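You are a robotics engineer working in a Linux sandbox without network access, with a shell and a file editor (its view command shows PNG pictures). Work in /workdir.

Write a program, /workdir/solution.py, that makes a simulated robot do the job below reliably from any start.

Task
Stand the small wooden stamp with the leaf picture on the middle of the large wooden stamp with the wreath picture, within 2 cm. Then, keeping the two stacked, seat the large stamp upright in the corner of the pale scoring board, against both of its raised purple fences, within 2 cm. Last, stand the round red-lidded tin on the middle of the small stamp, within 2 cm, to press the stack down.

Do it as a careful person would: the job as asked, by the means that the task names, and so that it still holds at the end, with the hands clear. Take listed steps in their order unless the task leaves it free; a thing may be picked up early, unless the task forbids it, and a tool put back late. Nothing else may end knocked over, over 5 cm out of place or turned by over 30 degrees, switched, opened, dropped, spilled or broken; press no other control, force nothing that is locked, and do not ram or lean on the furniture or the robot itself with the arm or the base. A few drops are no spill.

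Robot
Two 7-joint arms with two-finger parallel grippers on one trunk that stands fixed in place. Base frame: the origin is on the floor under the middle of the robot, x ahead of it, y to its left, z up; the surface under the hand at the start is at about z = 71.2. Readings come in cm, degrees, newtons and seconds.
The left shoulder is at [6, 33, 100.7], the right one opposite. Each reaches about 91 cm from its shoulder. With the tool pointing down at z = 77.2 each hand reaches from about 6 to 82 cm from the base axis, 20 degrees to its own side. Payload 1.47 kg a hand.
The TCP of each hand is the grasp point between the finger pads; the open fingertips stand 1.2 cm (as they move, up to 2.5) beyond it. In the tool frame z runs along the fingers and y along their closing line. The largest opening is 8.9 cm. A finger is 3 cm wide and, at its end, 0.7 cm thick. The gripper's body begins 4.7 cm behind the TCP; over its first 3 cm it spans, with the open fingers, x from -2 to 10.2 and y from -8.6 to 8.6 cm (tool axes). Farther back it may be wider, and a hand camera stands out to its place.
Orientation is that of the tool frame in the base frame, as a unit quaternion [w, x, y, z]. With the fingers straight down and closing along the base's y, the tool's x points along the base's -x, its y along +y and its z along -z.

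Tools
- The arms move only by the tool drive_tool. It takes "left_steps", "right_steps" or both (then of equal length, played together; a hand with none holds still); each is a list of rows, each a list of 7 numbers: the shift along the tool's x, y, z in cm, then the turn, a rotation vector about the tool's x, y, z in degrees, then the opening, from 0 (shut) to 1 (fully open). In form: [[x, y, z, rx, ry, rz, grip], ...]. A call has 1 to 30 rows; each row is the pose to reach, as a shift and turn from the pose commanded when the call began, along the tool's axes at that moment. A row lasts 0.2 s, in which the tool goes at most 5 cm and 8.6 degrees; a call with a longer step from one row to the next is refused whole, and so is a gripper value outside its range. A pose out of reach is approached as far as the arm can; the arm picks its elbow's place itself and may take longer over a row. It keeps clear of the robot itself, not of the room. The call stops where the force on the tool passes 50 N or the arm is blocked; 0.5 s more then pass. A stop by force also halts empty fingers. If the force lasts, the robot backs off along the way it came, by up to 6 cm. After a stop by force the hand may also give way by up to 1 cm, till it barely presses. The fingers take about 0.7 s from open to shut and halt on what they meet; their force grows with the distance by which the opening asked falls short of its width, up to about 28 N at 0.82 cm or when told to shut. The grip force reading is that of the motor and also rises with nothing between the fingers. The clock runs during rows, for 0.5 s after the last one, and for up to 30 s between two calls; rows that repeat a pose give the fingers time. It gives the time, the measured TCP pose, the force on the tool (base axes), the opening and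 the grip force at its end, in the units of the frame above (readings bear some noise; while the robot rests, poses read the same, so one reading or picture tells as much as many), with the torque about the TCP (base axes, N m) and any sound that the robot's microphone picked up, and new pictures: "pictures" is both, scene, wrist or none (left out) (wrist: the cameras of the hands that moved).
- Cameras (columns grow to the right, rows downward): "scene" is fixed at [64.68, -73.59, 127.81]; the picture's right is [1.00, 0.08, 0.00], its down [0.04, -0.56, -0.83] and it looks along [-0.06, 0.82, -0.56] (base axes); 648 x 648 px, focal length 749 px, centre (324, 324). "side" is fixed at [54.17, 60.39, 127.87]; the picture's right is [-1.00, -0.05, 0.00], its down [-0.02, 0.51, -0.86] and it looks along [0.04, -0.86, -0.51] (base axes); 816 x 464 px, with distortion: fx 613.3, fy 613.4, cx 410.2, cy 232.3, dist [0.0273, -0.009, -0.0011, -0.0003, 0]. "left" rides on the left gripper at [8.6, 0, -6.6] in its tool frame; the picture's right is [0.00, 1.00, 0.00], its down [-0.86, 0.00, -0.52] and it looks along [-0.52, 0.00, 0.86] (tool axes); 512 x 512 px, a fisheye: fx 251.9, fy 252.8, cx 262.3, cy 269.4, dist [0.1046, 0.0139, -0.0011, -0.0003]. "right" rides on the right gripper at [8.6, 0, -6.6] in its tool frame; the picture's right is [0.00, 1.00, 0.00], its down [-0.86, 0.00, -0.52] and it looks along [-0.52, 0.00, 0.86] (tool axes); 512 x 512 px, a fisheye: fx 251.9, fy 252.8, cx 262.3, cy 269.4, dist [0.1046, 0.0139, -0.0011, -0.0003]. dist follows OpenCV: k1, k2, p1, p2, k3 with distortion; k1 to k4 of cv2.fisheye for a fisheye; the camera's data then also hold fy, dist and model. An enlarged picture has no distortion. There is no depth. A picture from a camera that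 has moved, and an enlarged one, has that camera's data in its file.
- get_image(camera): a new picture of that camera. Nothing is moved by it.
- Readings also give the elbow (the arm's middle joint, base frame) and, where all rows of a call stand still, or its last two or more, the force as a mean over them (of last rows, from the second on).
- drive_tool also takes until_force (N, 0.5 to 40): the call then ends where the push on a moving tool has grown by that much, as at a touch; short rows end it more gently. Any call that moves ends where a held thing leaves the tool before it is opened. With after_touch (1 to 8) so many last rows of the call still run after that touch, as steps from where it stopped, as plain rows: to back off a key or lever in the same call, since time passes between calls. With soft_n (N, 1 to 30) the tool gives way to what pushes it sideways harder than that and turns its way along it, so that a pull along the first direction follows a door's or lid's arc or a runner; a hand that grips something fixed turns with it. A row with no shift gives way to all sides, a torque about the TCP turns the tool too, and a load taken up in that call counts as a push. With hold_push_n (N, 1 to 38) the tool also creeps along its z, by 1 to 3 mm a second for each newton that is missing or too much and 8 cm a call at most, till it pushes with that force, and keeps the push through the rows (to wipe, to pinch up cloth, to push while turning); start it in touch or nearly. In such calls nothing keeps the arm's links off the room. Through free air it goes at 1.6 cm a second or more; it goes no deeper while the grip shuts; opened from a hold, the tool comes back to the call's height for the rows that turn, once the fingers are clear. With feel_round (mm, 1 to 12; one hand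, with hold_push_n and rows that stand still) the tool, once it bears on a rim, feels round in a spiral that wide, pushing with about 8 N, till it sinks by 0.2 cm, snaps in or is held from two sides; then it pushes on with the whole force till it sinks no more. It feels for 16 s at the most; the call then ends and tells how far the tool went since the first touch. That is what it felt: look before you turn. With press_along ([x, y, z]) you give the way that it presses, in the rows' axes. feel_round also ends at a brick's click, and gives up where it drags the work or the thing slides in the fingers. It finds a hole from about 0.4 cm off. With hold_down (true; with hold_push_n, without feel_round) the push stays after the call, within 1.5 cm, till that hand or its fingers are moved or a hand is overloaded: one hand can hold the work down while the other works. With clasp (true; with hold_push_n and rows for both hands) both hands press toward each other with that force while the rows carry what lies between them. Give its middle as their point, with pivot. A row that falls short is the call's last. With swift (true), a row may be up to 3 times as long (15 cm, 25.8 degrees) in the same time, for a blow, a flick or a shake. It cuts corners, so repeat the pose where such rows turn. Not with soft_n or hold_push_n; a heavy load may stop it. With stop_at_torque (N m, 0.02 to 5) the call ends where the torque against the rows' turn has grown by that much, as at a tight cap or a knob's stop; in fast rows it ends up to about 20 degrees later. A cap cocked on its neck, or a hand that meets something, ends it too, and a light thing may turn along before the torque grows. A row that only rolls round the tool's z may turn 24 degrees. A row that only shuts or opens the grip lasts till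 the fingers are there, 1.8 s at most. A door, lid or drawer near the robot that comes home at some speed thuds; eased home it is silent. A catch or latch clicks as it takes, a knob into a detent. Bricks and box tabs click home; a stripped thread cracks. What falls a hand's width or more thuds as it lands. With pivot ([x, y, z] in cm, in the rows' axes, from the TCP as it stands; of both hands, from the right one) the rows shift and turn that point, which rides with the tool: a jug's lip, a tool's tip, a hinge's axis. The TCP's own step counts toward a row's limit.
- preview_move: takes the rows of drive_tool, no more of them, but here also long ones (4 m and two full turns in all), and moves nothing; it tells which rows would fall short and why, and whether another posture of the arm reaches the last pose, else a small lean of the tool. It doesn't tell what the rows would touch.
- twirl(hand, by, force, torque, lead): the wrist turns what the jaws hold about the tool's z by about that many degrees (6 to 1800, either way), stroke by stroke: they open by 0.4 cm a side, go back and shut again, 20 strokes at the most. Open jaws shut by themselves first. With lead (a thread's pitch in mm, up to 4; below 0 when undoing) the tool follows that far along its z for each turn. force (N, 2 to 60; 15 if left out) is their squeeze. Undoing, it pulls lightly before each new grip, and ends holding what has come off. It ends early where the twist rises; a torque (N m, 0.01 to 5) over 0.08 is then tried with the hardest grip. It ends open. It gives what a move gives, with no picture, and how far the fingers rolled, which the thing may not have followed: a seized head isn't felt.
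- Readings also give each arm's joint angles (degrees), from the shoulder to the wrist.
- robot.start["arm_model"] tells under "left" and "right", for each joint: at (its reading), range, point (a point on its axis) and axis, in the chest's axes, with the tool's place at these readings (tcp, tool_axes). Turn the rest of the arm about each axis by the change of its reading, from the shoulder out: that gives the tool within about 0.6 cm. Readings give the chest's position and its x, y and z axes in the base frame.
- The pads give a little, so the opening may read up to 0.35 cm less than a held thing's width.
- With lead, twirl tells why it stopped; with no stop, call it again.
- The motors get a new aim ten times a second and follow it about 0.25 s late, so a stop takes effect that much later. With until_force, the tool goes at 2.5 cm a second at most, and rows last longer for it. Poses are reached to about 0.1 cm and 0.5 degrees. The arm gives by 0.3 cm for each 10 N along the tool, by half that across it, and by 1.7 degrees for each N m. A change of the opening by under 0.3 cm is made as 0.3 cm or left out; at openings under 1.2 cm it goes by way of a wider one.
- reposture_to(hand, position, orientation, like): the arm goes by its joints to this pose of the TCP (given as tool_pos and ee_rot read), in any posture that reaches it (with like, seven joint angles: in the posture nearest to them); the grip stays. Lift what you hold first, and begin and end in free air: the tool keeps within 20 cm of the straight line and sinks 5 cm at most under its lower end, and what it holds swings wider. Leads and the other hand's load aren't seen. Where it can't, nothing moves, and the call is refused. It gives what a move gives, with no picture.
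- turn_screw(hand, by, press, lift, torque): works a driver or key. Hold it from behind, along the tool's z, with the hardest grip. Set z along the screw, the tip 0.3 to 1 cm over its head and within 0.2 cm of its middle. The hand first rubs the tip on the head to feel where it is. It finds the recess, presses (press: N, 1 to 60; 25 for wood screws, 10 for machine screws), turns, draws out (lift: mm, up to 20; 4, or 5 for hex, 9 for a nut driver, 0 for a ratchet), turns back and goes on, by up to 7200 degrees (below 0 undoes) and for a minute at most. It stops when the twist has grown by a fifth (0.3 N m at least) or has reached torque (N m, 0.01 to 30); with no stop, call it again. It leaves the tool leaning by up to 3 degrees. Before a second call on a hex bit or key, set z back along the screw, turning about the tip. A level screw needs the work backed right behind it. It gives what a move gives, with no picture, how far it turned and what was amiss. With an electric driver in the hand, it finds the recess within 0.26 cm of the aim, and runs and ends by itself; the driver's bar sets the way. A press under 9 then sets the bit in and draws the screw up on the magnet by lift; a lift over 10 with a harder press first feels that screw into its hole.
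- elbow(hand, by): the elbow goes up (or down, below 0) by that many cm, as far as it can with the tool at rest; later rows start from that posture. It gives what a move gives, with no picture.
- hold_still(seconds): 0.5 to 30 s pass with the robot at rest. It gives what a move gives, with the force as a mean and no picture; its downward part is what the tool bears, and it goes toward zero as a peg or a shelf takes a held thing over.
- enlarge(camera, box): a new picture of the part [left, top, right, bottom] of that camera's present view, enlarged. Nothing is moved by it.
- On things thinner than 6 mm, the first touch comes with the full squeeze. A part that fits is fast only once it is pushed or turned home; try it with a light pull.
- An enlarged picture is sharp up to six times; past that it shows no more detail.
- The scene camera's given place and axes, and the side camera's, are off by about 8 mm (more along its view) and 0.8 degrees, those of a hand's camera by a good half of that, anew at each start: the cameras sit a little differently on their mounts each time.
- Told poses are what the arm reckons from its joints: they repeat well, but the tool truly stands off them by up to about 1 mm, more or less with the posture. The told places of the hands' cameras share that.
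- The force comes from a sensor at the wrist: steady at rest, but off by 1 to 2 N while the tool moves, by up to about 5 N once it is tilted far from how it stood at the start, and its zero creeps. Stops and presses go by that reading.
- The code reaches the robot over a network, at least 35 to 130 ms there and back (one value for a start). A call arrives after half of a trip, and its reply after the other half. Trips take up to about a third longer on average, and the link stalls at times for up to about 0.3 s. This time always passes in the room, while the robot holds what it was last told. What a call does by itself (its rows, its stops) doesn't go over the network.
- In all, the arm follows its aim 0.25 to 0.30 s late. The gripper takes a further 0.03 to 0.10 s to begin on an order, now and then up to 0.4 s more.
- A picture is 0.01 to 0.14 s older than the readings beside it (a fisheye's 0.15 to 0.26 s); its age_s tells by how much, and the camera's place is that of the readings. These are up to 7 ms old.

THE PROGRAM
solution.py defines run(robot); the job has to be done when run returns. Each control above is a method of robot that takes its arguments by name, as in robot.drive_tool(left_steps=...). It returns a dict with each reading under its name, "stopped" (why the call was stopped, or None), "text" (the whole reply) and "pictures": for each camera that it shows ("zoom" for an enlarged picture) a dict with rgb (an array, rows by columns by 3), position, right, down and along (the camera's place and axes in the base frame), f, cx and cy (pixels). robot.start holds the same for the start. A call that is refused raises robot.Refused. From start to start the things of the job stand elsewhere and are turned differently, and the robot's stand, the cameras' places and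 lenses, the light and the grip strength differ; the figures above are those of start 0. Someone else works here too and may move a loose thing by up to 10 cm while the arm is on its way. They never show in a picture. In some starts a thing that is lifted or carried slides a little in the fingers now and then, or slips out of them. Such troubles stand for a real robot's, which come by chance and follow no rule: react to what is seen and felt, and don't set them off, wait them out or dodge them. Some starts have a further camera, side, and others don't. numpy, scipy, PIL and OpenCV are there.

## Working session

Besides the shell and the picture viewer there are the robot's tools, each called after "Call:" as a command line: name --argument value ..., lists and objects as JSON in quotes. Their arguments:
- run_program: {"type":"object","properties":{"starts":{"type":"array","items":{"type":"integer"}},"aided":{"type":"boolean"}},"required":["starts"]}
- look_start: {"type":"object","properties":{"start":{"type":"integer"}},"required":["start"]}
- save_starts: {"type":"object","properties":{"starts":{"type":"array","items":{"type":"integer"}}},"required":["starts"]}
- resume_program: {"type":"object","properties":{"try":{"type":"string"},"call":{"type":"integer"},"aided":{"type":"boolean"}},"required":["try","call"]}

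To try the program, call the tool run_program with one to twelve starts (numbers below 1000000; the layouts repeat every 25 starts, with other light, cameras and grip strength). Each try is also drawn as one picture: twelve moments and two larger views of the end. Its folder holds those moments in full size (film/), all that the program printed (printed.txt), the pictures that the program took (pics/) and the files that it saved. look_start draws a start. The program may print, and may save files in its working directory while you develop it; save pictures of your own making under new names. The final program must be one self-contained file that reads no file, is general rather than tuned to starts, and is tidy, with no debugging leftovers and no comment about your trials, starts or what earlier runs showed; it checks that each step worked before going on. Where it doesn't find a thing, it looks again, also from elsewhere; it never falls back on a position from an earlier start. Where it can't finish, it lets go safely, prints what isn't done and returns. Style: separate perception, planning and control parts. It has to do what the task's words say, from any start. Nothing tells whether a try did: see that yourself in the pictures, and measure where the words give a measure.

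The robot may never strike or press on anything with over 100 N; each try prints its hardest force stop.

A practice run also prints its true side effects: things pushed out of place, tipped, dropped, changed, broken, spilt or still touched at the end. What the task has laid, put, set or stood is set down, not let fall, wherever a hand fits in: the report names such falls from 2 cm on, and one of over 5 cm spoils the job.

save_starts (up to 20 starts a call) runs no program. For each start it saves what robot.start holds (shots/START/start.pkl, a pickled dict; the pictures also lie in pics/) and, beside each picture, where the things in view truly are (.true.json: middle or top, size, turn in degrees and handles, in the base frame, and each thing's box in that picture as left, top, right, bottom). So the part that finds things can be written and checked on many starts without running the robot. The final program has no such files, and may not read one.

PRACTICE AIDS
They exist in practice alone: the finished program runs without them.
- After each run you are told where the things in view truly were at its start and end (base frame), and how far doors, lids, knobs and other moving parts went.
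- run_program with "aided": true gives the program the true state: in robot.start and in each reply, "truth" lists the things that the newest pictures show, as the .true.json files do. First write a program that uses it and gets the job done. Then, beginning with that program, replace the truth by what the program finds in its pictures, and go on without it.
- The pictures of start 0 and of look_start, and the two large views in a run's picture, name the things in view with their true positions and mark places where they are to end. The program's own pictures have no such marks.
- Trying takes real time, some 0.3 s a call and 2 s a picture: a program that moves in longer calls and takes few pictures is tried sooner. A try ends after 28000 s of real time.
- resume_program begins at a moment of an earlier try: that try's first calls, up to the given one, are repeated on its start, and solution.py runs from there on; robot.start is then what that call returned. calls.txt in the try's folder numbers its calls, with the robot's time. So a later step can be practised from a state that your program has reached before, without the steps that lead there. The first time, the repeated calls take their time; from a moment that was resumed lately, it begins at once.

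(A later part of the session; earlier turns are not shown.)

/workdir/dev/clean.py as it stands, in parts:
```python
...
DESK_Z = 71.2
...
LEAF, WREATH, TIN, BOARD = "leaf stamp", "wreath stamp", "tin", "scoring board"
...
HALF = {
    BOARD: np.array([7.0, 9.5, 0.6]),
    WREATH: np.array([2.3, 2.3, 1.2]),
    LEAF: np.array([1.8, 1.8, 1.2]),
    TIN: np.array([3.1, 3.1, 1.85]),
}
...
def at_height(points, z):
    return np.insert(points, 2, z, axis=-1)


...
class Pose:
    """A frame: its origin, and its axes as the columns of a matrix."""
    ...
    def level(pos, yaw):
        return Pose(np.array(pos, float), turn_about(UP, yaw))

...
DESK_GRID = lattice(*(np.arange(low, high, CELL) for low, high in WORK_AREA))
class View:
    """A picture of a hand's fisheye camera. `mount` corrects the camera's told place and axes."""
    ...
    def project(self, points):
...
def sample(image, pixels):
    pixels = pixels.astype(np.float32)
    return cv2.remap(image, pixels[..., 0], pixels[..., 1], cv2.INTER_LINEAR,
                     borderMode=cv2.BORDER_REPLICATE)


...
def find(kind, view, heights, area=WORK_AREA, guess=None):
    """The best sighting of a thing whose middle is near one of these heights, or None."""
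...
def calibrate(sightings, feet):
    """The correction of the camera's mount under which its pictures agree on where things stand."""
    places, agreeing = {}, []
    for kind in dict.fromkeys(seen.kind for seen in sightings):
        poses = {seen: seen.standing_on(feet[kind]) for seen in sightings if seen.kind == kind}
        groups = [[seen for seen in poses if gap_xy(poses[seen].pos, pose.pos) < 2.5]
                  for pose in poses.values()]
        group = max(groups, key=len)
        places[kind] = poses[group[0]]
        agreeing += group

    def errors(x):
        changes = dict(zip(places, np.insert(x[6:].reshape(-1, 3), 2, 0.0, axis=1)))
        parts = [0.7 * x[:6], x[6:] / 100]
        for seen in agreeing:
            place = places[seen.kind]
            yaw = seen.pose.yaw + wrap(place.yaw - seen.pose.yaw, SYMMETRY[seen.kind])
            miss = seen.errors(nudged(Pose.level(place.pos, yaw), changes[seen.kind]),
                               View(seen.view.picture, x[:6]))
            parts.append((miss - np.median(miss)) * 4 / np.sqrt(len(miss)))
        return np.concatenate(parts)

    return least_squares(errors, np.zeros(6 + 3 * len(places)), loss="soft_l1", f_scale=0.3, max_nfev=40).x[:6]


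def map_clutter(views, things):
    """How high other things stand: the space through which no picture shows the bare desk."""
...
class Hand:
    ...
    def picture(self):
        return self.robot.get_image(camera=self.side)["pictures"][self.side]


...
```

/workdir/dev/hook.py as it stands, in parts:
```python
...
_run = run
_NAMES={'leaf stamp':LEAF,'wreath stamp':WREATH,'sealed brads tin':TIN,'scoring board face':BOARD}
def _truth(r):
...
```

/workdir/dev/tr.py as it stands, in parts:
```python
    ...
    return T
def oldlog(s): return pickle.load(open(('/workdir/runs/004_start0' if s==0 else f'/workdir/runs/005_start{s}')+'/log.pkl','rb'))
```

```bash
cd /workdir; cut -c1-230 runs/006_start3/trace.txt
```

```text
1 use>move t=3.1 l p=[41.95, 42.01, 97.93] o=8.88 g=0.2 F=[-0.2, -0.3, 0.2] q=[38, -29, -45, 134, -21, 69, -175] el=[0, 43, 128] 
2 use>survey>move t=6.3 r p=[56.01, -13.99, 92.04] o=8.88 g=0.2 F=[0.0, -0.1, 0.3] q=[151, -25, -123, 106, -23, 62, -53] el=[21, -36, 126] 
4 use>survey>move t=9.8 r p=[53.92, -27.98, 91.97] o=8.88 g=0.1 F=[0.0, 0.4, -0.2] q=[130, 15, -120, 146, 28, 13, -14] el=[6, -26, 130] 
6 use>survey>move t=12.1 r p=[70.07, -17.96, 90.01] o=8.88 g=0.1 F=[0.0, 0.3, -0.2] q=[60, 35, -48, 110, 23, 16, 14] el=[19, -18, 123] 
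8 use>survey>move t=14.2 r p=[59.95, -6.04, 83.94] o=8.88 g=0.1 F=[0.0, 0.4, -0.2] q=[83, 42, -48, 129, 29, -16, 22] el=[13, -11, 120] 
10 use>survey>move t=16.3 r p=[54.03, 8.03, 90.05] o=8.88 g=0.2 F=[-0.1, 0.1, -0.4] q=[74, 23, -33, 119, 15, 8, 4] el=[13, -19, 126] 
   look 11 use>survey: scor [75.0, -12.6, 71.8] e=[0.0, 0.1, -0.0] y=0 | wrea [60.7, -5.4, 72.4] e=[-0.0, 0.0, 0.0] y=0 | leaf [65.4, 3.2, 72.4] e=[-0.0, 0.0, 0.0] y=0 | tin [44.5, -14.8, 73.0] e=[-0.0, -0.0, 0.0] y=0
   look 11 use>survey: scor [75.0, -12.6, 71.8] e=[-0.0, 0.1, -0.0] y=0 | wrea [60.7, -5.4, 72.4] e=[-0.0, 0.0, 0.0] y=0
   look 11 use>survey: scor [75.1, -12.7, 71.8] e=[0.1, 0.0, 0.0] y=0 | wrea [60.7, -5.4, 72.4] e=[-0.0, 0.0, 0.0] y=0 | leaf [65.4, 3.2, 72.4] e=[-0.0, 0.0, 0.0] y=0
   look 11 use>survey: scor [74.9, -12.7, 71.8] e=[-0.1, 0.0, -0.0] y=0 | wrea [60.7, -5.4, 72.4] e=[-0.0, -0.0, 0.0] y=-0 | leaf [65.4, 3.2, 72.4] e=[-0.0, -0.0, 0.0] y=-0
   look 11 use>survey: scor [75.0, -12.7, 71.8] e=[-0.0, 0.0, -0.0] y=-0 | wrea [60.7, -5.4, 72.4] e=[-0.0, -0.0, 0.0] y=-0 | leaf [65.4, 3.2, 72.4] e=[-0.0, -0.0, 0.0] y=-0
   PLAN leaf stamp right tilt 30 heading 2
12 pick_up>travel>move t=29.7 r p=[64.89, 3.21, 80.64] o=8.88 g=0.0 F=[0.1, 0.5, -0.1] q=[66, 49, -37, 96, 22, 19, 24] el=[19, -12, 117] 
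   look 13 pick_up>confirm>look: scor [74.9, -12.6, 71.8] e=[-0.1, 0.1, 0.0] y=-0 | leaf [65.4, 3.3, 72.4] e=[0.0, 0.1, 0.0] y=-0
14 pick_up>move t=31.6 r p=[64.87, 3.25, 80.72] o=5.4 g=0.1 F=[0.0, 0.4, 0.0] q=[67, 49, -38, 96, 22, 19, 25] el=[19, -12, 117] 
15 pick_up>feel t=34.9 r p=[64.9, 3.3, 74.72] o=5.4 g=0.1 F=[-0.1, 0.2, -0.1] q=[64, 55, -33, 94, 23, 14, 25] el=[21, -10, 114] 
   look 16 pick_up>confirm>look: scor [74.9, -12.7, 71.8] e=[-0.1, -0.0, -0.0] y=-0 | leaf [65.4, 3.2, 72.4] e=[0.0, -0.0, 0.0] y=-0
17 pick_up>set_opening t=37.7 r p=[64.9, 3.3, 74.75] o=3.6 g=23.1 F=[0.1, 0.3, 0.0] q=[64, 55, -33, 94, 23, 14, 25] el=[20, -10, 114] 
18 bring_over_goal>travel>carry>move t=43.4 r p=[56.97, -13.16, 76.43] o=3.6 g=22.6 F=[0.2, -0.1, -0.3] q=[-26, 36, 43, 128, 9, 7, -65] el=[26, -39, 122] 
   look 19 bring_over_goal>check_load>look: scor [75.1, -12.7, 71.8] e=[0.1, 0.0, -0.0] y=0 | wrea [60.7, -5.4, 72.4] e=[-0.0, 0.0, 0.0] y=0 | leaf [57.1, -12.7, 74.0] e=[0.0, -0.0, -0.1] y=-0
20 bring_over_goal>travel>carry>move t=46.7 r p=[60.49, -5.77, 78.88] o=3.6 g=22.5 F=[0.0, -0.2, -0.5] q=[-11, 37, 36, 116, 7, 11, -56] el=[27, -34, 121] 
   look 21 bring_over_goal>check_load>look: scor [75.0, -12.7, 71.8] e=[-0.0, -0.0, -0.0] y=0 | leaf [60.7, -5.4, 76.2] e=[-0.0, -0.1, -0.1] y=0 tilt3
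22 set_down>carry>move t=48.5 r p=[60.49, -5.77, 78.88] o=3.6 g=22.0 F=[0.0, -0.3, -0.6] q=[-11, 37, 36, 116, 7, 11, -56] el=[27, -34, 121] 
23 set_down>feel t=52.2 r p=[60.62, -5.8, 77.46] o=3.6 g=22.0 F=[0.3, 0.0, 0.0] q=[-10, 39, 35, 116, 7, 10, -55] el=[28, -34, 121] stopped in row 16 (right hand): the force on the tool changed by as much as was asked; the
24 let_go>set_opening t=53.6 r p=[60.61, -5.8, 77.46] o=5.4 g=0.1 F=[0.1, -0.1, -0.2] q=[-10, 39, 35, 116, 7, 10, -55] el=[28, -34, 121] 
25 let_go>move t=55.7 r p=[60.47, -5.79, 83.46] o=5.4 g=0.0 F=[0.0, 0.0, -0.3] q=[-13, 31, 38, 116, 8, 17, -54] el=[25, -34, 124] 
26 review>travel>move t=57.5 r p=[57.08, -7.32, 85.94] o=8.88 g=0.1 F=[-0.2, 0.6, -0.2] q=[26, 15, 0, 131, 1, 4, -1] el=[17, -27, 128] 
   look 27 review>look: scor [75.0, -12.6, 71.8] e=[-0.0, 0.1, -0.0] y=0 | wrea [60.6, -5.5, 72.4] e=[-0.1, -0.1, 0.0] y=-1 | leaf [60.8, -5.2, 74.8] e=[-0.1, 0.0, 0.0] y=0
   PLAN wreath stamp right tilt 30 heading 63
28 pick_up>travel>move t=61.8 r p=[60.55, -5.93, 80.62] o=8.88 g=0.1 F=[0.0, 0.1, -0.1] q=[-13, 36, 38, 117, 3, 13, -51] el=[27, -34, 122] 
   look 29 pick_up>confirm>look: scor [75.1, -12.7, 71.8] e=[0.1, 0.0, -0.0] y=0 | leaf [60.9, -5.2, 74.8] e=[-0.0, -0.0, 0.0] y=0
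30 pick_up>move t=63.7 r p=[60.4, -5.93, 80.73] o=6.4 g=0.0 F=[0.1, 0.2, -0.2] q=[-13, 35, 38, 117, 4, 13, -51] el=[27, -34, 122] 
31 pick_up>feel t=67.1 r p=[60.45, -6.02, 74.67] o=6.4 g=0.0 F=[0.1, -0.1, 0.1] q=[-11, 44, 35, 116, 1, 6, -53] el=[29, -34, 119] 
   look 32 pick_up>confirm>look: leaf [60.9, -5.2, 74.8] e=[-0.0, -0.0, 0.0] y=0
33 pick_up>set_opening t=70.0 r p=[60.44, -6.03, 74.69] o=4.6 g=22.5 F=[0.2, -0.2, 0.4] q=[-11, 44, 35, 116, 1, 6, -53] el=[29, -34, 119] 
34 bring_over_goal>travel>carry>move t=75.4 r p=[69.82, -7.05, 77.98] o=4.6 g=22.8 F=[0.0, 0.5, -0.3] q=[49, 48, -28, 99, 18, 12, 17] el=[24, -16, 117] 
   look 35 bring_over_goal>check_load>look: scor [75.0, -12.7, 71.8] e=[0.0, -0.0, -0.0] y=0 | wrea? [70.4, -7.1, 75.7] e=[-0.1, 0.0, 0.7] y=0 BAD | leaf [70.8, -7.1, 77.3] e=[0.0, 0.0, -0.1] y=-1
36 bring_over_goal>travel>carry>move t=78.3 r p=[77.06, -7.82, 78.69] o=4.6 g=22.7 F=[-0.1, 0.3, -0.3] q=[40, 57, -25, 79, 17, 21, 16] el=[28, -17, 113] 
   look 37 bring_over_goal>check_load>look: scor [75.0, -12.8, 71.8] e=[0.0, -0.1, -0.0] y=0 | wrea? [77.6, -7.8, 75.6] e=[-0.1, -0.0, -0.1] y=0 | leaf [78.1, -7.9, 78.1] e=[0.1, 0.0, -0.0] y=-1
38 seat>set_down>carry>move t=80.2 r p=[77.07, -7.83, 78.78] o=4.6 g=22.8 F=[-0.1, 0.3, -0.3] q=[40, 57, -25, 79, 17, 21, 16] el=[28, -17, 113] 
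39 seat>set_down>feel t=85.0 r p=[77.13, -7.81, 76.7] o=4.6 g=22.8 F=[0.6, 0.6, 0.3] q=[39, 59, -24, 78, 18, 20, 16] el=[29, -17, 112] stopped in row 21 (right hand): the force on the tool changed by as much as was asked; the
40 seat>carry>move t=86.2 r p=[77.11, -7.86, 76.82] o=4.6 g=22.3 F=[0.1, 0.5, -0.5] q=[39, 59, -24, 78, 18, 20, 16] el=[29, -17, 112] 
41 seat>feel t=89.7 r p=[78.17, -6.79, 76.91] o=4.6 g=22.0 F=[-0.2, -0.1, -0.4] q=[39, 62, -25, 72, 17, 22, 17] el=[29, -17, 110] 
42 seat>set_down>carry>move t=90.7 r p=[78.14, -6.77, 76.87] o=4.6 g=22.5 F=[-0.1, -0.1, -0.2] q=[39, 62, -25, 72, 17, 22, 17] el=[29, -17, 110] 
43 seat>set_down>feel t=92.1 r p=[78.18, -6.76, 76.79] o=4.6 g=22.5 F=[-0.1, 0.3, 0.3] q=[39, 62, -25, 72, 17, 22, 17] el=[29, -17, 110] stopped in row 4 (right hand): the force on the tool changed by as much as was asked; the 
44 let_go>set_opening t=93.5 r p=[78.19, -6.76, 76.8] o=6.4 g=0.2 F=[-0.1, 0.4, 0.0] q=[39, 62, -25, 72, 17, 22, 17] el=[29, -17, 110] 
45 let_go>move t=95.5 r p=[78.12, -6.77, 82.8] o=6.4 g=0.0 F=[0.1, 0.5, -0.1] q=[40, 55, -26, 74, 16, 27, 17] el=[28, -18, 114] 
46 review>travel>move t=97.0 r p=[75.29, -8.28, 87.37] o=8.88 g=0.0 F=[-0.1, 0.2, -0.2] q=[30, 41, -12, 87, 16, 23, -10] el=[27, -23, 120] 
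   look 47 review>look: scor [75.4, -12.3, 71.8] e=[-0.0, 0.1, -0.0] y=0 | wrea [78.9, -6.7, 73.6] e=[0.1, 0.1, -0.1] y=-1 | leaf [79.0, -6.7, 76.0] e=[-0.0, 0.1, -0.1] y=0
   PLAN tin right tilt 30 heading 25
48 pick_up>travel>move t=102.7 r p=[44.26, -14.89, 81.2] o=8.88 g=0.0 F=[0.0, 0.2, -0.3] q=[7, 3, 21, 161, 10, -14, -8] el=[12, -30, 130] 
   look 49 pick_up>confirm>look: tin [44.5, -14.8, 73.0] e=[0.0, 0.0, 0.0] y=0
50 pick_up>move t=105.0 r p=[44.36, -14.81, 81.2] o=8.0 g=0.2 F=[0.2, 0.1, -0.2] q=[6, 3, 21, 161, 9, -14, -7] el=[12, -30, 130] 
51 pick_up>feel t=108.6 r p=[44.35, -14.88, 74.48] o=8.0 g=0.0 F=[0.2, 0.1, -0.2] q=[6, 23, 23, 158, 18, -30, -18] el=[21, -29, 126] 
   look 52 pick_up>confirm>look: tin [44.5, -14.8, 73.0] e=[0.0, 0.0, 0.0] y=0
53 pick_up>set_opening t=111.4 r p=[44.38, -14.87, 74.49] o=6.0 g=27.2 F=[0.2, 0.0, -0.1] q=[6, 23, 23, 158, 18, -31, -18] el=[22, -29, 126] 
54 bring_over_goal>travel>carry>move t=117.3 r p=[71.18, -9.41, 77.27] o=6.0 g=27.3 F=[0.0, 0.3, -0.9] q=[28, 44, -7, 100, 22, 6, -17] el=[28, -22, 118] 
   look 55 bring_over_goal>check_load>look: scor [75.4, -12.4, 71.8] e=[-0.0, -0.0, -0.0] y=-0 | leaf [79.0, -6.8, 76.0] e=[0.0, 0.0, -0.1] y=0 | tin [71.4, -9.3, 75.5] e=[-0.0, -0.0, -0.0] y=0
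56 bring_over_goal>travel>carry>move t=121.5 r p=[78.94, -6.96, 82.42] o=6.0 g=26.7 F=[-0.1, 0.2, -0.9] q=[28, 54, -12, 74, 18, 24, -11] el=[30, -21, 114] 
   look 57 bring_over_goal>check_load>look: scor [75.5, -12.4, 71.8] e=[0.1, -0.0, -0.0] y=-0 | tin [79.1, -6.9, 80.6] e=[0.0, -0.0, 0.0] y=0
58 set_down>carry>move t=123.4 r p=[78.82, -6.77, 82.42] o=6.0 g=27.1 F=[0.3, 0.2, -0.8] q=[28, 53, -12, 74, 18, 24, -11] el=[30, -21, 114] 
59 set_down>feel t=127.4 r p=[78.85, -6.77, 80.92] o=6.0 g=27.5 F=[-0.1, 0.2, 0.5] q=[28, 55, -11, 74, 18, 22, -11] el=[30, -21, 113] stopped in row 17 (right hand): the force on the tool changed by as much as was asked; the
60 let_go>set_opening t=128.8 r p=[78.85, -6.77, 80.93] o=8.0 g=0.1 F=[-0.1, 0.1, -0.1] q=[28, 55, -11, 74, 18, 22, -11] el=[30, -21, 113] 
61 let_go>move t=130.9 r p=[78.82, -6.8, 86.92] o=8.0 g=0.1 F=[0.0, 0.3, -0.2] q=[29, 49, -13, 74, 17, 28, -10] el=[29, -22, 116] 
62 review>travel>move t=132.1 r p=[75.18, -8.2, 90.98] o=8.88 g=0.1 F=[-0.1, 0.3, -0.3] q=[31, 38, -14, 86, 16, 27, -10] el=[26, -23, 121] 
   look 63 review>look: scor [75.4, -12.3, 71.8] e=[0.0, 0.1, 0.0] y=0 | tin [79.0, -6.7, 79.0] e=[0.0, 0.0, -0.0] y=0
```

View /workdir/runs/006_start3/film.png

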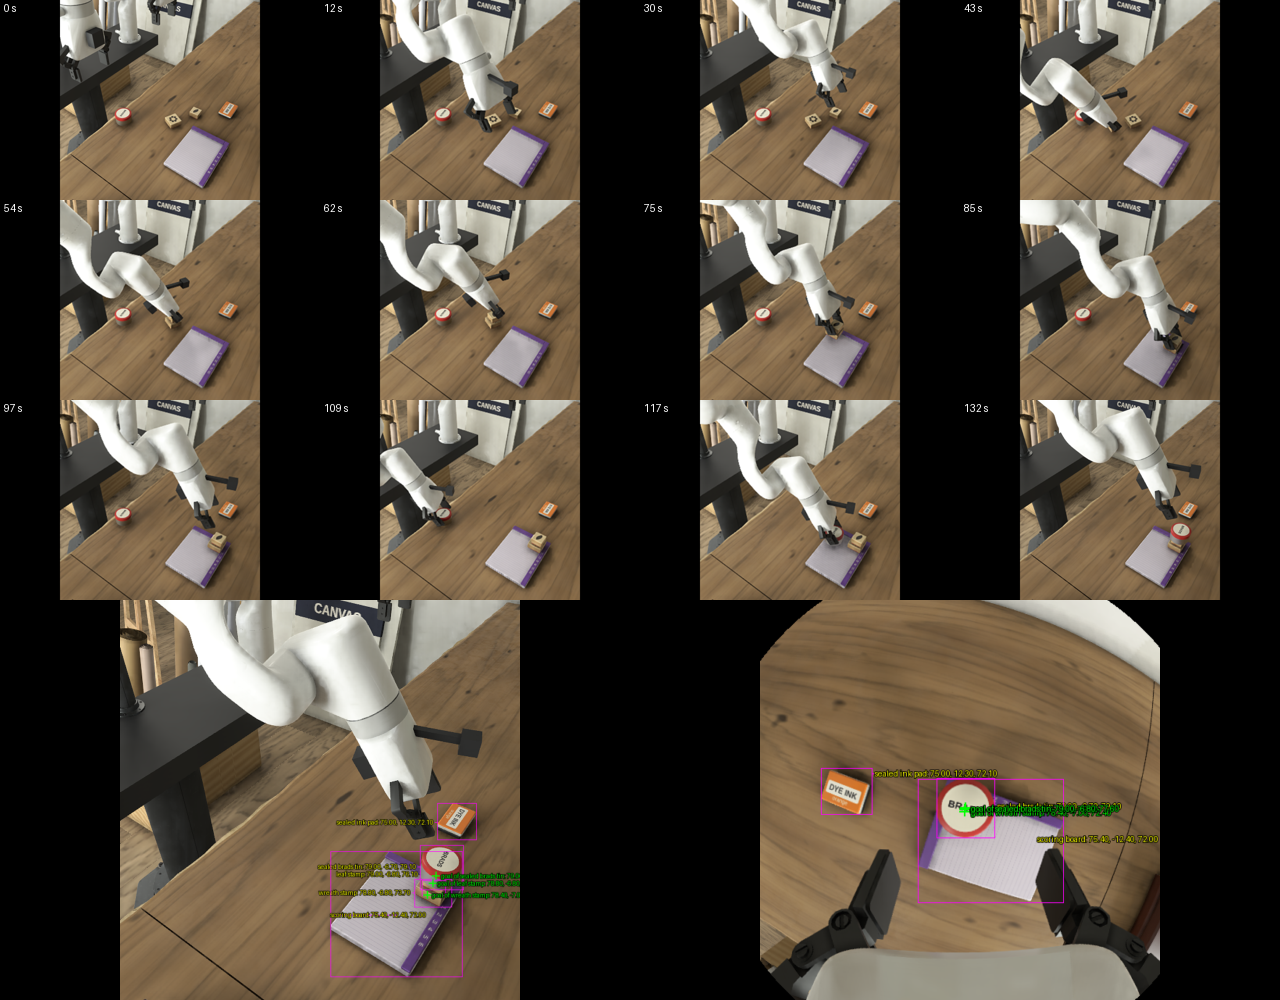

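```bash
cd /workdir; ls runs/006_start3; cat > dev/summ.py <<'EOF'
import sys,re,pickle,numpy as np,os
N={'leaf stamp':'L','wreath stamp':'W','sealed brads tin':'T','scoring board face':'B','sealed ink pad':'I'}
for d in sys.argv[1:]:
    tr=open(d+'/trace.txt').read().split('\n'); log=pickle.load(open(d+'/log.pkl','rb')); T={};T0={}; moved=[]
    for tag,name,kw,r in log:
        for t in r.get('truth') or []:
            k=N.get(t['name'])
            if k:
                p=np.array(t.get('centre',t.get('top'))); T0.setdefault(k,p)
                if k in T and 'pick_up' in tag and np.linalg.norm(p-T[k])>1 and name=='get_image': moved.append(f"{k}{np.round(p-T[k],1).tolist()}")
                T[k]=p
    plans=[' '.join(l.split()[1:2]+l.split()[-5:-4]+l.split()[-3:-2]+l.split()[-1:]) for l in tr if 'PLAN' in l]
    el=min(r['right_elbow'][2] for *_,r in log if 'right_elbow' in r)
    f=lambda v:np.round(v,1).tolist()
    print(os.path.basename(d),len(log),'calls; L-W',f(T['L']-T['W']-[0,0,2.4]),'W-seat',f(T['W']-T['B']-[3.3,5.6,1.2]),'T-L',f(T['T']-T['L']-[0,0,3.05]),'dB',f((T['B']-T0['B'])[:2]),'el %.0f'%el,plans,*moved)
    for l in open(d+'/printed.txt').read().split('\n'):
        if l and 'All three' not in l: print('      >',l[:150])
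    for l in tr:
        for part in l.split('|'):
            if 'BAD' in part and 'wrea?' not in part: print('      BAD',l.split(':')[0].strip(),part.split(':')[-1])
EOF
python dev/summ.py runs/006_start{1,3}; cat > dev/clut.py <<'EOF'
import sys,pickle
exec(open('/workdir/dev/clean.py').read())
N={'leaf stamp':LEAF,'wreath stamp':WREATH,'sealed brads tin':TIN,'scoring board face':BOARD}
ims=[]
for d in sys.argv[1:]:
    log=pickle.load(open(d+'/log.pkl','rb')); rs=[r for tag,name,kw,r in log if name=='get_image' and 'survey' in tag][:5]
    pics=[r['pictures']['right'] for r in rs]; feet={k:DESK_Z for k in HALF}
    S=sorted(filter(None,[find(k,View(p,np.zeros(6)),[DESK_Z+HALF[k][2]]) for p in pics for k in HALF]),key=lambda s:s.distance)
    m=calibrate(S,feet); views=[View(p,m) for p in pics]; things={}
    for r in rs:
        for t in r['truth']:
            k=N.get(t['name'])
            if k==BOARD: things[k]=Pose.level(np.array(t['top'])-[0,0,.6],t['yaw']+90)
            elif k: things[k]=Pose.level(t['centre'],t['yaw'])
    H=map_clutter(views,things); lab,n=ndimage.label(H>0)
    print(d,[(np.round(DESK_GRID[lab==k+1].min(0)).tolist(),np.round(DESK_GRID[lab==k+1].max(0)).tolist(),H[lab==k+1].max()) for k in range(n)])
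    im=np.median([sample(v.picture['rgb'],v.project(at_height(DESK_GRID,DESK_Z))) for v in views[1:]],axis=0).astype(np.uint8)
    im=cv2.resize(im,None,fx=2,fy=2); h=cv2.resize(H,None,fx=2,fy=2,interpolation=cv2.INTER_NEAREST)
    cs,_=cv2.findContours((h>0).astype(np.uint8),cv2.RETR_LIST,cv2.CHAIN_APPROX_NONE); cv2.drawContours(im,cs,-1,(0,255,0),1)
    im=np.ascontiguousarray(im[::-1,::-1]); cv2.putText(im,d.split('_')[-1],(3,14),0,.5,(255,255,0),1); ims.append(im)
while len(ims)%4: ims.append(np.zeros_like(ims[0]))
cv2.imwrite('/workdir/dev/m.png',np.vstack([np.hstack(ims[i:i+4]) for i in range(0,len(ims),4)])[...,::-1])
EOF
python dev/clut.py runs/006_start{1,3}
```

```text
calls.txt
film
film.png
log.pkl
pics
printed.txt
solution.py
trace.txt
006_start1 64 calls; L-W [0.1, 0.1, -0.0] W-seat [0.1, 0.1, 0.1] T-L [0.1, 0.1, -0.0] dB [0.1, 0.1] el 103 ['leaf right 30 -18', 'wreath right 45 14', 'tin right 40 5']
006_start3 63 calls; L-W [0.2, 0.0, -0.0] W-seat [0.1, 0.0, 0.1] T-L [0.0, 0.1, -0.0] dB [0.4, 0.3] el 110 ['leaf right 30 2', 'wreath right 30 63', 'tin right 30 25']
runs/006_start1 [([39.0, 2.0], [40.0, 3.0], np.float64(3.0)), ([55.0, -56.0], [82.0, -48.0], np.float64(9.0)), ([82.0, 14.0], [83.0, 18.0], np.float64(1.0))]
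runs/006_start3 [([39.0, 2.0], [40.0, 2.0], np.float64(3.0)), ([54.0, -56.0], [82.0, -48.0], np.float64(9.0)), ([75.0, 12.0], [76.0, 15.0], np.float64(1.0))]
```

Call:
run_program --starts '[2,4,5,6,7,8,9,10,11,12,13,14]' --aided true

```text
start 2: the program crashed; ended at 160 s after 78 calls; force stops 0; side effects: stamp g tipped; picture: runs/007_start2/film.png
truly, at the start (base frame, cm): leaf stamp middle [71.6, 8.2, 72.4], turned -73.0 degrees; wreath stamp middle [58.1, -3.9, 72.4], turned -160.0 degrees; scoring board face top [78.9, -5.0, 72.4], turned -90.0 degrees; sealed brads tin middle [60.7, -27.7, 73.0], turned -139.0 degrees
truly, at the end (base frame, cm): leaf stamp middle [94.2, 2.1, 72.4], turned -169.0 degrees; wreath stamp middle [82.5, 0.9, 73.7], turned -180.0 degrees; scoring board face top [79.1, -4.8, 72.4], turned -90.0 degrees; sealed brads tin middle [65.2, -1.9, 73.0], turned -107.0 degrees; scoring board middle [79.1, -4.8, 72.0], turned -90.0 degrees; sealed ink pad middle [78.9, 20.0, 72.1], turned -90.0 degrees; middle desk unit top drawer middle [58.4, 45.5, 60.3], slid to 0.0 (shut 0.0, open 31.3)
truly, parts that move: middle desk unit top drawer slides from 0 (shut) to 313 (open) mm: 0 at the start, 0 to 0 on the way, 0 at the end; middle desk unit second drawer slides from 0 (shut) to 313 (open) mm: 0 at the start, 0 to 0 on the way, 0 at the end
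Setback: the leaf stamp is not where it was.
Setback: the arm fell short of its aim.
Traceback (most recent call last):
  File "solution.py", line 832, in work
    self.review()
    ~~~~~~~~~~~^^
  File "solution.py", line 900, in review
    self.travel(viewpoint(side, tops[0]) if tops else elsewhere.pop(0))
    ~~~~~~~~~~~^^^^^^^^^^^^^^^^^^^^^^^^^^^^^^^^^^^^^^^^^^^^^^^^^^^^^^^^
  File "solution.py", line 921, in travel
    self.hand.move(plan_route(self.hand.pose, tool, hand_shape(FULL_OPENING), Relief(self.world),
    ~~~~~~~~~~~~~~^^^^^^^^^^^^^^^^^^^^^^^^^^^^^^^^^^^^^^^^^^^^^^^^^^^^^^^^^^^^^^^^^^^^^^^^^^^^^^^
  File "solution.py", line 794, in move
    raise Setback("the arm fell short of its aim")
<run_path>.Setback: the arm fell short of its aim

During handling of the above exception, another exception occurred:

Traceback (most recent call last):
  File "solution.py", line 1089, in run
    try: _run(spy)
         ~~~~^^^^^
  File "solution.py", line 1040, in run
    job.work()
    ~~~~~~~~^^
  File "solution.py", line 839, in work
    self.recover()
    ~~~~~~~~~~~~^^
  File "solution.py", line 1034, in recover
    self.let_go()
    ~~~~~~~~~~~^^
  File "solution.py", line 1022, in let_go
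    self.hand.move([self.hand.pose.shifted(6.0 * UP)], CARRY_PACE)
    ~~~~~~~~~~~~~~^^^^^^^^^^^^^^^^^^^^^^^^^^^^^^^^^^^^^^^^^^^^^^^^
  File "solution.py", line 794, in move
    raise Setback("the arm fell short of its aim")
<run_path>.Setback: the arm fell short of its aim

start 4: the program ran to its end; ended at 132 s after 63 calls; force stops 0; side effects: none; picture: runs/007_start4/film.png
truly, at the start (base frame, cm): leaf stamp middle [72.6, 12.8, 72.4], turned 138.0 degrees; wreath stamp middle [58.8, 6.4, 72.4], turned -50.0 degrees; scoring board face top [81.9, -5.0, 72.4], turned -90.0 degrees; sealed brads tin middle [52.8, -19.3, 73.0], turned 146.0 degrees; scoring board middle [81.9, -5.0, 72.0], turned -90.0 degrees; thick leather planner middle [68.5, -52.5, 75.4], turned -93.0 degrees; thin leather planner middle [67.0, -53.0, 72.5], turned -91.0 degrees
truly, at the end (base frame, cm): leaf stamp middle [85.4, 1.0, 76.1], turned 90.0 degrees; wreath stamp middle [85.4, 0.9, 73.7], turned -90.0 degrees; scoring board face top [82.1, -4.8, 72.4], turned -90.0 degrees; sealed brads tin middle [85.5, 1.1, 79.1], turned 154.0 degrees; scoring board middle [82.1, -4.8, 72.0], turned -90.0 degrees; sealed ink pad middle [81.9, 20.0, 72.1], turned -90.0 degrees; jute pouch middle [113.5, -1.1, 102.4], turned -90.0 degrees; felt pen middle [111.2, -17.9, 100.8], turned -88.0 degrees; felt pen middle [111.2, -20.1, 100.8], turned 147.0 degrees; felt pen middle [112.4, -18.5, 100.8], turned 154.0 degrees; felt pen middle [111.2, -22.0, 100.8], turned 142.0 degrees; felt pen middle [113.8, -18.6, 100.8], turned 50.0 degrees; jute pouch middle [113.5, -20.8, 102.0], turned -90.0 degrees; felt pen middle [111.2, -23.6, 101.2], turned -111.0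 degrees; felt pen middle [112.1, -24.3, 100.8], turned 179.0 degrees; middle desk unit top drawer middle [58.4, 45.5, 60.3], slid to 0.0 (shut 0.0, open 31.3)
truly, parts that move: middle desk unit top drawer slides from 0 (shut) to 313 (open) mm: 0 at the start, 0 to 0 on the way, 0 at the end; middle desk unit second drawer slides from 0 (shut) to 313 (open) mm: 0 at the start, 0 to 0 on the way, 0 at the end
All three steps are done.

start 5: the program ran to its end; ended at 126 s after 63 calls; force stops 0; side effects: none; picture: runs/007_start5/film.png
truly, at the start (base frame, cm): leaf stamp middle [53.3, 0.8, 72.4], turned 126.0 degrees; wreath stamp middle [61.6, -13.1, 72.4], turned 119.0 degrees; scoring board face top [75.0, -18.4, 72.4], turned -90.0 degrees; sealed brads tin middle [43.9, -30.2, 73.0], turned -55.0 degrees; sealed ink pad middle [75.0, 6.6, 72.1], turned -90.0 degrees; scoring board middle [75.0, -18.4, 72.0], turned -90.0 degrees
truly, at the end (base frame, cm): leaf stamp middle [78.6, -12.6, 76.1], turned 90.0 degrees; wreath stamp middle [78.6, -12.6, 73.7], turned 90.0 degrees; scoring board face top [75.2, -18.2, 72.4], turned -90.0 degrees; sealed brads tin middle [78.6, -12.5, 79.1], turned -43.0 degrees; scoring board middle [75.2, -18.2, 72.0], turned -90.0 degrees; sealed ink pad middle [75.0, 6.6, 72.1], turned -90.0 degrees; middle desk unit top drawer middle [58.4, 40.5, 60.3], slid to 0.0 (shut 0.0, open 31.3)
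truly, parts that move: middle desk unit top drawer slides from 0 (shut) to 313 (open) mm: 0 at the start, 0 to 0 on the way, 0 at the end
All three steps are done.

start 6: the program ran to its end; ended at 151 s after 77 calls; force stops 0; side effects: score board was pushed out of place; picture: runs/007_start6/film.png
truly, at the start (base frame, cm): leaf stamp middle [57.5, 10.5, 72.4], turned -142.0 degrees; wreath stamp middle [55.3, -0.7, 72.4], turned -133.0 degrees; scoring board face top [69.8, -5.0, 72.4], turned -90.0 degrees; sealed brads tin middle [61.8, -27.0, 73.0], turned -82.0 degrees; sealed ink pad middle [69.8, 20.0, 72.1], turned -90.0 degrees; scoring board middle [69.8, -5.0, 72.0], turned -90.0 degrees; thick leather planner middle [68.5, -52.5, 75.4], turned -93.0 degrees
truly, at the end (base frame, cm): leaf stamp middle [80.2, 11.1, 76.1], turned 156.0 degrees; wreath stamp middle [80.1, 11.1, 73.7], turned 156.0 degrees; scoring board face top [74.7, 7.3, 72.4], turned -115.0 degrees; sealed brads tin middle [64.8, -5.9, 73.0], turned -60.0 degrees; sealed ink pad middle [70.0, 22.3, 72.1], turned -78.0 degrees; scoring board middle [74.7, 7.3, 72.0], turned -115.0 degrees; thick leather planner middle [68.5, -52.5, 75.4], turned -93.0 degrees; thin leather planner middle [67.0, -53.0, 72.5], turned -91.0 degrees; middle desk unit top drawer middle [58.4, 45.5, 60.3], slid to 0.0 (shut 0.0, open 31.3)
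truly, parts that move: middle desk unit top drawer slides from 0 (shut) to 313 (open) mm: 0 at the start, 0 to 0 on the way, 0 at the end
Setback: the leaf stamp is not where it was.
Setback: the arm fell short of its aim.
Setback: the arm fell short of its aim.
Setback: the arm fell short of its aim.
Setback: the arm fell short of its aim.
Setback: the arm fell short of its aim.
Setback: the arm fell short of its aim.
Setback: the arm fell short of its aim.
Setback: the arm fell short of its aim.
Setback: the arm fell short of its aim.
Setback: the arm fell short of its aim.
Setback: the arm fell short of its aim.
Setback: the arm fell short of its aim.
Setback: the arm fell short of its aim.
Stopping: there were too many setbacks.
Not done: stand the leaf stamp on the wreath stamp; seat the stack in the corner of the scoring board; stand the tin on the leaf stamp.

start 7: the program ran to its end; ended at 131 s after 65 calls; force stops 0; side effects: stamp g tipped; picture: runs/007_start7/film.png
truly, at the start (base frame, cm): leaf stamp middle [68.8, 6.3, 72.4], turned -152.0 degrees; wreath stamp middle [64.4, -7.4, 72.4], turned 98.0 degrees; scoring board face top [78.4, -10.0, 72.4], turned -90.0 degrees; sealed brads tin middle [81.3, -25.0, 73.0], turned 90.0 degrees; sealed ink pad middle [78.4, 15.0, 72.1], turned -90.0 degrees
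truly, at the end (base frame, cm): leaf stamp middle [76.8, -5.2, 73.6], turned 38.0 degrees; wreath stamp middle [69.5, -6.2, 73.0], turned 94.0 degrees; scoring board face top [78.4, -10.0, 72.4], turned -90.0 degrees; sealed brads tin middle [81.3, -25.0, 73.0], turned 90.0 degrees; sealed ink pad middle [78.4, 15.0, 72.1], turned -90.0 degrees; scoring board middle [78.4, -10.0, 72.0], turned -90.0 degrees
truly, parts that move: middle desk unit top drawer slides from 0 (shut) to 313 (open) mm: 0 at the start, 0 to 0 on the way, 0 at the end
Setback: the tin is not where it was.
Setback: the leaf stamp is not where it was.
Setback: stopped in row 10 (right hand): the held thing left the tool; the commanded pose is now the measured one.
Stopping: the leaf stamp can't be found upright.
Not done: stand the leaf stamp on the wreath stamp; seat the stack in the corner of the scoring board; stand the tin on the leaf stamp.

start 8: the program ran to its end; ended at 77 s after 40 calls; force stops 0; side effects: stamp g tipped; picture: runs/007_start8/film.png
truly, at the start (base frame, cm): leaf stamp middle [61.7, 4.2, 72.4], turned -156.0 degrees; wreath stamp middle [58.6, -10.3, 72.4], turned 29.0 degrees; scoring board face top [70.0, -10.0, 72.4], turned -90.0 degrees; sealed brads tin middle [48.1, -21.8, 73.0], turned -65.0 degrees; sealed ink pad middle [70.0, 15.0, 72.1], turned -90.0 degrees; scoring board middle [70.0, -10.0, 72.0], turned -90.0 degrees; middle desk unit top drawer middle [58.4, 40.5, 60.3], slid to 0.0 (shut 0.0, open 31.3)
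truly, at the end (base frame, cm): leaf stamp middle [64.7, 2.4, 73.0], turned -151.0 degrees; wreath stamp middle [58.6, -10.3, 72.4], turned 29.0 degrees; scoring board face top [70.0, -10.0, 72.4], turned -90.0 degrees; sealed brads tin middle [48.1, -21.8, 73.0], turned -65.0 degrees; sealed ink pad middle [70.0, 15.0, 72.1], turned -90.0 degrees; scoring board middle [70.0, -10.0, 72.0], turned -90.0 degrees
truly, parts that move: middle desk unit top drawer slides from 0 (shut) to 313 (open) mm: 0 at the start, 0 to 0 on the way, 0 at the end
Setback: stopped in row 8 (right hand): the held thing left the tool; the commanded pose is now the measured one.
Stopping: the leaf stamp can't be found upright.
Not done: stand the leaf stamp on the wreath stamp; seat the stack in the corner of the scoring board; stand the tin on the leaf stamp.

start 9: the program ran to its end; ended at 136 s after 65 calls; force stops 0; side effects: none; picture: runs/007_start9/film.png
truly, at the start (base frame, cm): leaf stamp middle [72.5, 8.7, 72.4], turned -119.0 degrees; wreath stamp middle [60.8, -6.7, 72.4], turned -110.0 degrees; scoring board face top [75.0, -8.7, 72.4], turned -90.0 degrees; sealed brads tin middle [77.5, -25.4, 73.0], turned 22.0 degrees; sealed ink pad middle [75.0, 16.3, 72.1], turned -90.0 degrees
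truly, at the end (base frame, cm): leaf stamp middle [78.6, -3.0, 76.1], turned 180.0 degrees; wreath stamp middle [78.7, -3.0, 73.7], turned 180.0 degrees; scoring board face top [75.2, -8.6, 72.4], turned -90.0 degrees; sealed brads tin middle [78.7, -2.9, 79.1], turned 38.0 degrees; scoring board middle [75.2, -8.6, 72.0], turned -90.0 degrees; sealed ink pad middle [75.0, 16.3, 72.1], turned -90.0 degrees; jute pouch middle [113.5, -1.1, 102.4], turned -90.0 degrees; middle desk unit top drawer middle [58.4, 45.5, 60.3], slid to 0.0 (shut 0.0, open 31.3); jute pouch middle [113.5, -20.8, 102.0], turned -90.0 degrees
truly, parts that move: middle desk unit top drawer slides from 0 (shut) to 313 (open) mm: 0 at the start, 0 to 0 on the way, 0 at the end
All three steps are done.

start 10: the program ran to its end; ended at 147 s after 73 calls; force stops 0; side effects: none; picture: runs/007_start10/film.png
truly, at the start (base frame, cm): leaf stamp middle [66.5, 6.7, 72.4], turned 164.0 degrees; wreath stamp middle [64.4, -8.8, 72.4], turned 10.0 degrees; scoring board face top [77.2, -5.0, 72.4], turned -90.0 degrees; sealed brads tin middle [67.1, -21.2, 73.0], turned -42.0 degrees
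truly, at the end (base frame, cm): leaf stamp middle [80.7, 0.9, 76.1], turned -180.0 degrees; wreath stamp middle [80.7, 0.9, 73.7], turned 0.0 degrees; scoring board face top [77.3, -4.8, 72.4], turned -90.0 degrees; sealed brads tin middle [80.9, 1.0, 79.1], turned -29.0 degrees; scoring board middle [77.3, -4.8, 72.0], turned -90.0 degrees; sealed ink pad middle [77.2, 20.0, 72.1], turned -90.0 degrees; middle desk unit top drawer middle [63.4, 45.5, 60.3], slid to 0.0 (shut 0.0, open 31.3)
truly, parts that move: middle desk unit top drawer slides from 0 (shut) to 313 (open) mm: 0 at the start, 0 to 0 on the way, 0 at the end; middle desk unit second drawer slides from 0 (shut) to 313 (open) mm: 0 at the start, 0 to 0 on the way, 0 at the end
Setback: the fingers did not take the tin.
All three steps are done.

start 11: the program ran to its end; ended at 444 s after 230 calls; force stops 0; side effects: none; picture: runs/007_start11/film.png
truly, at the start (base frame, cm): leaf stamp middle [68.4, 9.2, 72.4], turned -174.0 degrees; wreath stamp middle [64.6, -0.6, 72.4], turned 48.0 degrees; scoring board face top [81.1, -5.0, 72.4], turned -90.0 degrees; sealed brads tin middle [48.1, -19.3, 73.0], turned -51.0 degrees; sealed ink pad middle [81.1, 20.0, 72.1], turned -90.0 degrees; thick leather planner middle [68.5, -52.5, 75.4], turned -93.0 degrees; scoring board middle [81.1, -5.0, 72.0], turned -90.0 degrees
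truly, at the end (base frame, cm): leaf stamp middle [67.3, 0.2, 74.8], turned -151.0 degrees; wreath stamp middle [67.2, 0.0, 72.4], turned 29.0 degrees; scoring board face top [81.0, -4.9, 72.4], turned -90.0 degrees; sealed brads tin middle [48.1, -19.3, 73.0], turned -51.0 degrees; scoring board middle [81.0, -4.9, 72.0], turned -90.0 degrees; sealed ink pad middle [81.1, 20.0, 72.1], turned -90.0 degrees
Setback: the leaf stamp is not where it was.
Setback: the leaf stamp is not where it was.
Setback: the arm fell short of its aim.
Setback: the arm fell short of its aim.
Setback: stopped in row 8 (right hand): the held thing left the tool; the commanded pose is now the measured one.
Setback: stopped in row 6 (right hand): the held thing left the tool; the commanded pose is now the measured one.
Setback: the arm fell short of its aim.
Setback: the arm fell short of its aim.
Setback: the arm fell short of its aim.
Setback: the arm fell short of its aim.
Setback: the arm fell short of its aim.
Setback: the arm fell short of its aim.
Setback: the arm fell short of its aim.
Setback: the arm fell short of its aim.
Stopping: there were too many setbacks.
Not done: seat the stack in the corner of the scoring board; stand the tin on the leaf stamp.

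start 12: the program ran to its end; ended at 206 s after 106 calls; force stops 0; side effects: none; picture: runs/007_start12/film.png
truly, at the start (base frame, cm): leaf stamp middle [61.9, 0.5, 72.4], turned -124.0 degrees; wreath stamp middle [64.9, -16.2, 72.4], turned 18.0 degrees; scoring board face top [80.0, -15.9, 72.4], turned -90.0 degrees; sealed brads tin middle [65.3, -27.0, 73.0], turned 89.0 degrees; sealed ink pad middle [80.0, 9.1, 72.1], turned -90.0 degrees
truly, at the end (base frame, cm): leaf stamp middle [83.9, -9.7, 76.1], turned -178.0 degrees; wreath stamp middle [83.8, -9.8, 73.7], turned 2.0 degrees; scoring board face top [80.6, -15.6, 72.4], turned -88.0 degrees; sealed brads tin middle [83.9, -9.8, 79.1], turned 15.0 degrees; scoring board middle [80.6, -15.6, 72.0], turned -88.0 degrees; sealed ink pad middle [80.0, 9.1, 72.1], turned -90.0 degrees; middle desk unit top drawer middle [63.4, 45.5, 60.3], slid to 0.0 (shut 0.0, open 31.3); thick leather planner middle [73.5, -52.5, 75.4], turned -93.0 degrees
truly, parts that move: middle desk unit top drawer slides from 0 (shut) to 313 (open) mm: 0 at the start, 0 to 0 on the way, 0 at the end
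Setback: stopped in row 9 (right hand): the held thing left the tool; the commanded pose is now the measured one.
Setback: the tin is not where it was.
Setback: stopped in row 16 (right hand): the held thing left the tool; the commanded pose is now the measured one.
All three steps are done.

start 13: the program ran to its end; ended at 133 s after 63 calls; force stops 0; side effects: none; picture: runs/007_start13/film.png
truly, at the start (base frame, cm): leaf stamp middle [53.4, 1.5, 72.4], turned 31.0 degrees; wreath stamp middle [63.5, -2.5, 72.4], turned -167.0 degrees; scoring board face top [75.0, -9.0, 72.4], turned -90.0 degrees; sealed brads tin middle [48.5, -24.4, 73.0], turned 44.0 degrees; sealed ink pad middle [75.0, 16.0, 72.1], turned -90.0 degrees; scoring board middle [75.0, -9.0, 72.0], turned -90.0 degrees; thick leather planner middle [68.5, -52.5, 75.4], turned -93.0 degrees; thin leather planner middle [67.0, -53.0, 72.5], turned -91.0 degrees
truly, at the end (base frame, cm): leaf stamp middle [78.7, -3.1, 76.1], turned 0.0 degrees; wreath stamp middle [78.6, -3.2, 73.7], turned 180.0 degrees; scoring board face top [75.2, -8.9, 72.4], turned -90.0 degrees; sealed brads tin middle [78.7, -2.9, 79.1], turned 54.0 degrees; scoring board middle [75.2, -8.9, 72.0], turned -90.0 degrees; sealed ink pad middle [75.0, 16.0, 72.1], turned -90.0 degrees
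All three steps are done.

start 14: the program ran to its end; ended at 130 s after 63 calls; force stops 0; side effects: none; picture: runs/007_start14/film.png
truly, at the start (base frame, cm): leaf stamp middle [52.2, 1.9, 72.4], turned 144.0 degrees; wreath stamp middle [57.5, -13.9, 72.4], turned -66.0 degrees; scoring board face top [75.0, -8.0, 72.4], turned -90.0 degrees; sealed brads tin middle [78.0, -23.7, 73.0], turned 179.0 degrees; scoring board middle [75.0, -8.0, 72.0], turned -90.0 degrees; thick leather planner middle [68.5, -52.5, 75.4], turned -93.0 degrees; thin leather planner middle [67.0, -53.0, 72.5], turned -91.0 degrees; sealed ink pad middle [75.0, 17.0, 72.1], turned -90.0 degrees
truly, at the end (base frame, cm): leaf stamp middle [78.6, -2.2, 76.1], turned 89.0 degrees; wreath stamp middle [78.6, -2.1, 73.7], turned -90.0 degrees; scoring board face top [75.3, -7.8, 72.4], turned -90.0 degrees; sealed brads tin middle [78.6, -2.1, 79.1], turned -165.0 degrees; scoring board middle [75.3, -7.8, 72.0], turned -90.0 degrees; sealed ink pad middle [75.0, 17.0, 72.1], turned -90.0 degrees; jute pouch middle [113.5, -1.1, 102.4], turned -90.0 degrees; middle desk unit top drawer middle [58.4, 45.5, 60.3], slid to 0.0 (shut 0.0, open 31.3); jute pouch middle [113.5, -20.8, 102.0], turned -90.0 degrees
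truly, parts that move: middle desk unit top drawer slides from 0 (shut) to 313 (open) mm: 0 at the start, 0 to 0 on the way, 0 at the end
All three steps are done.
```

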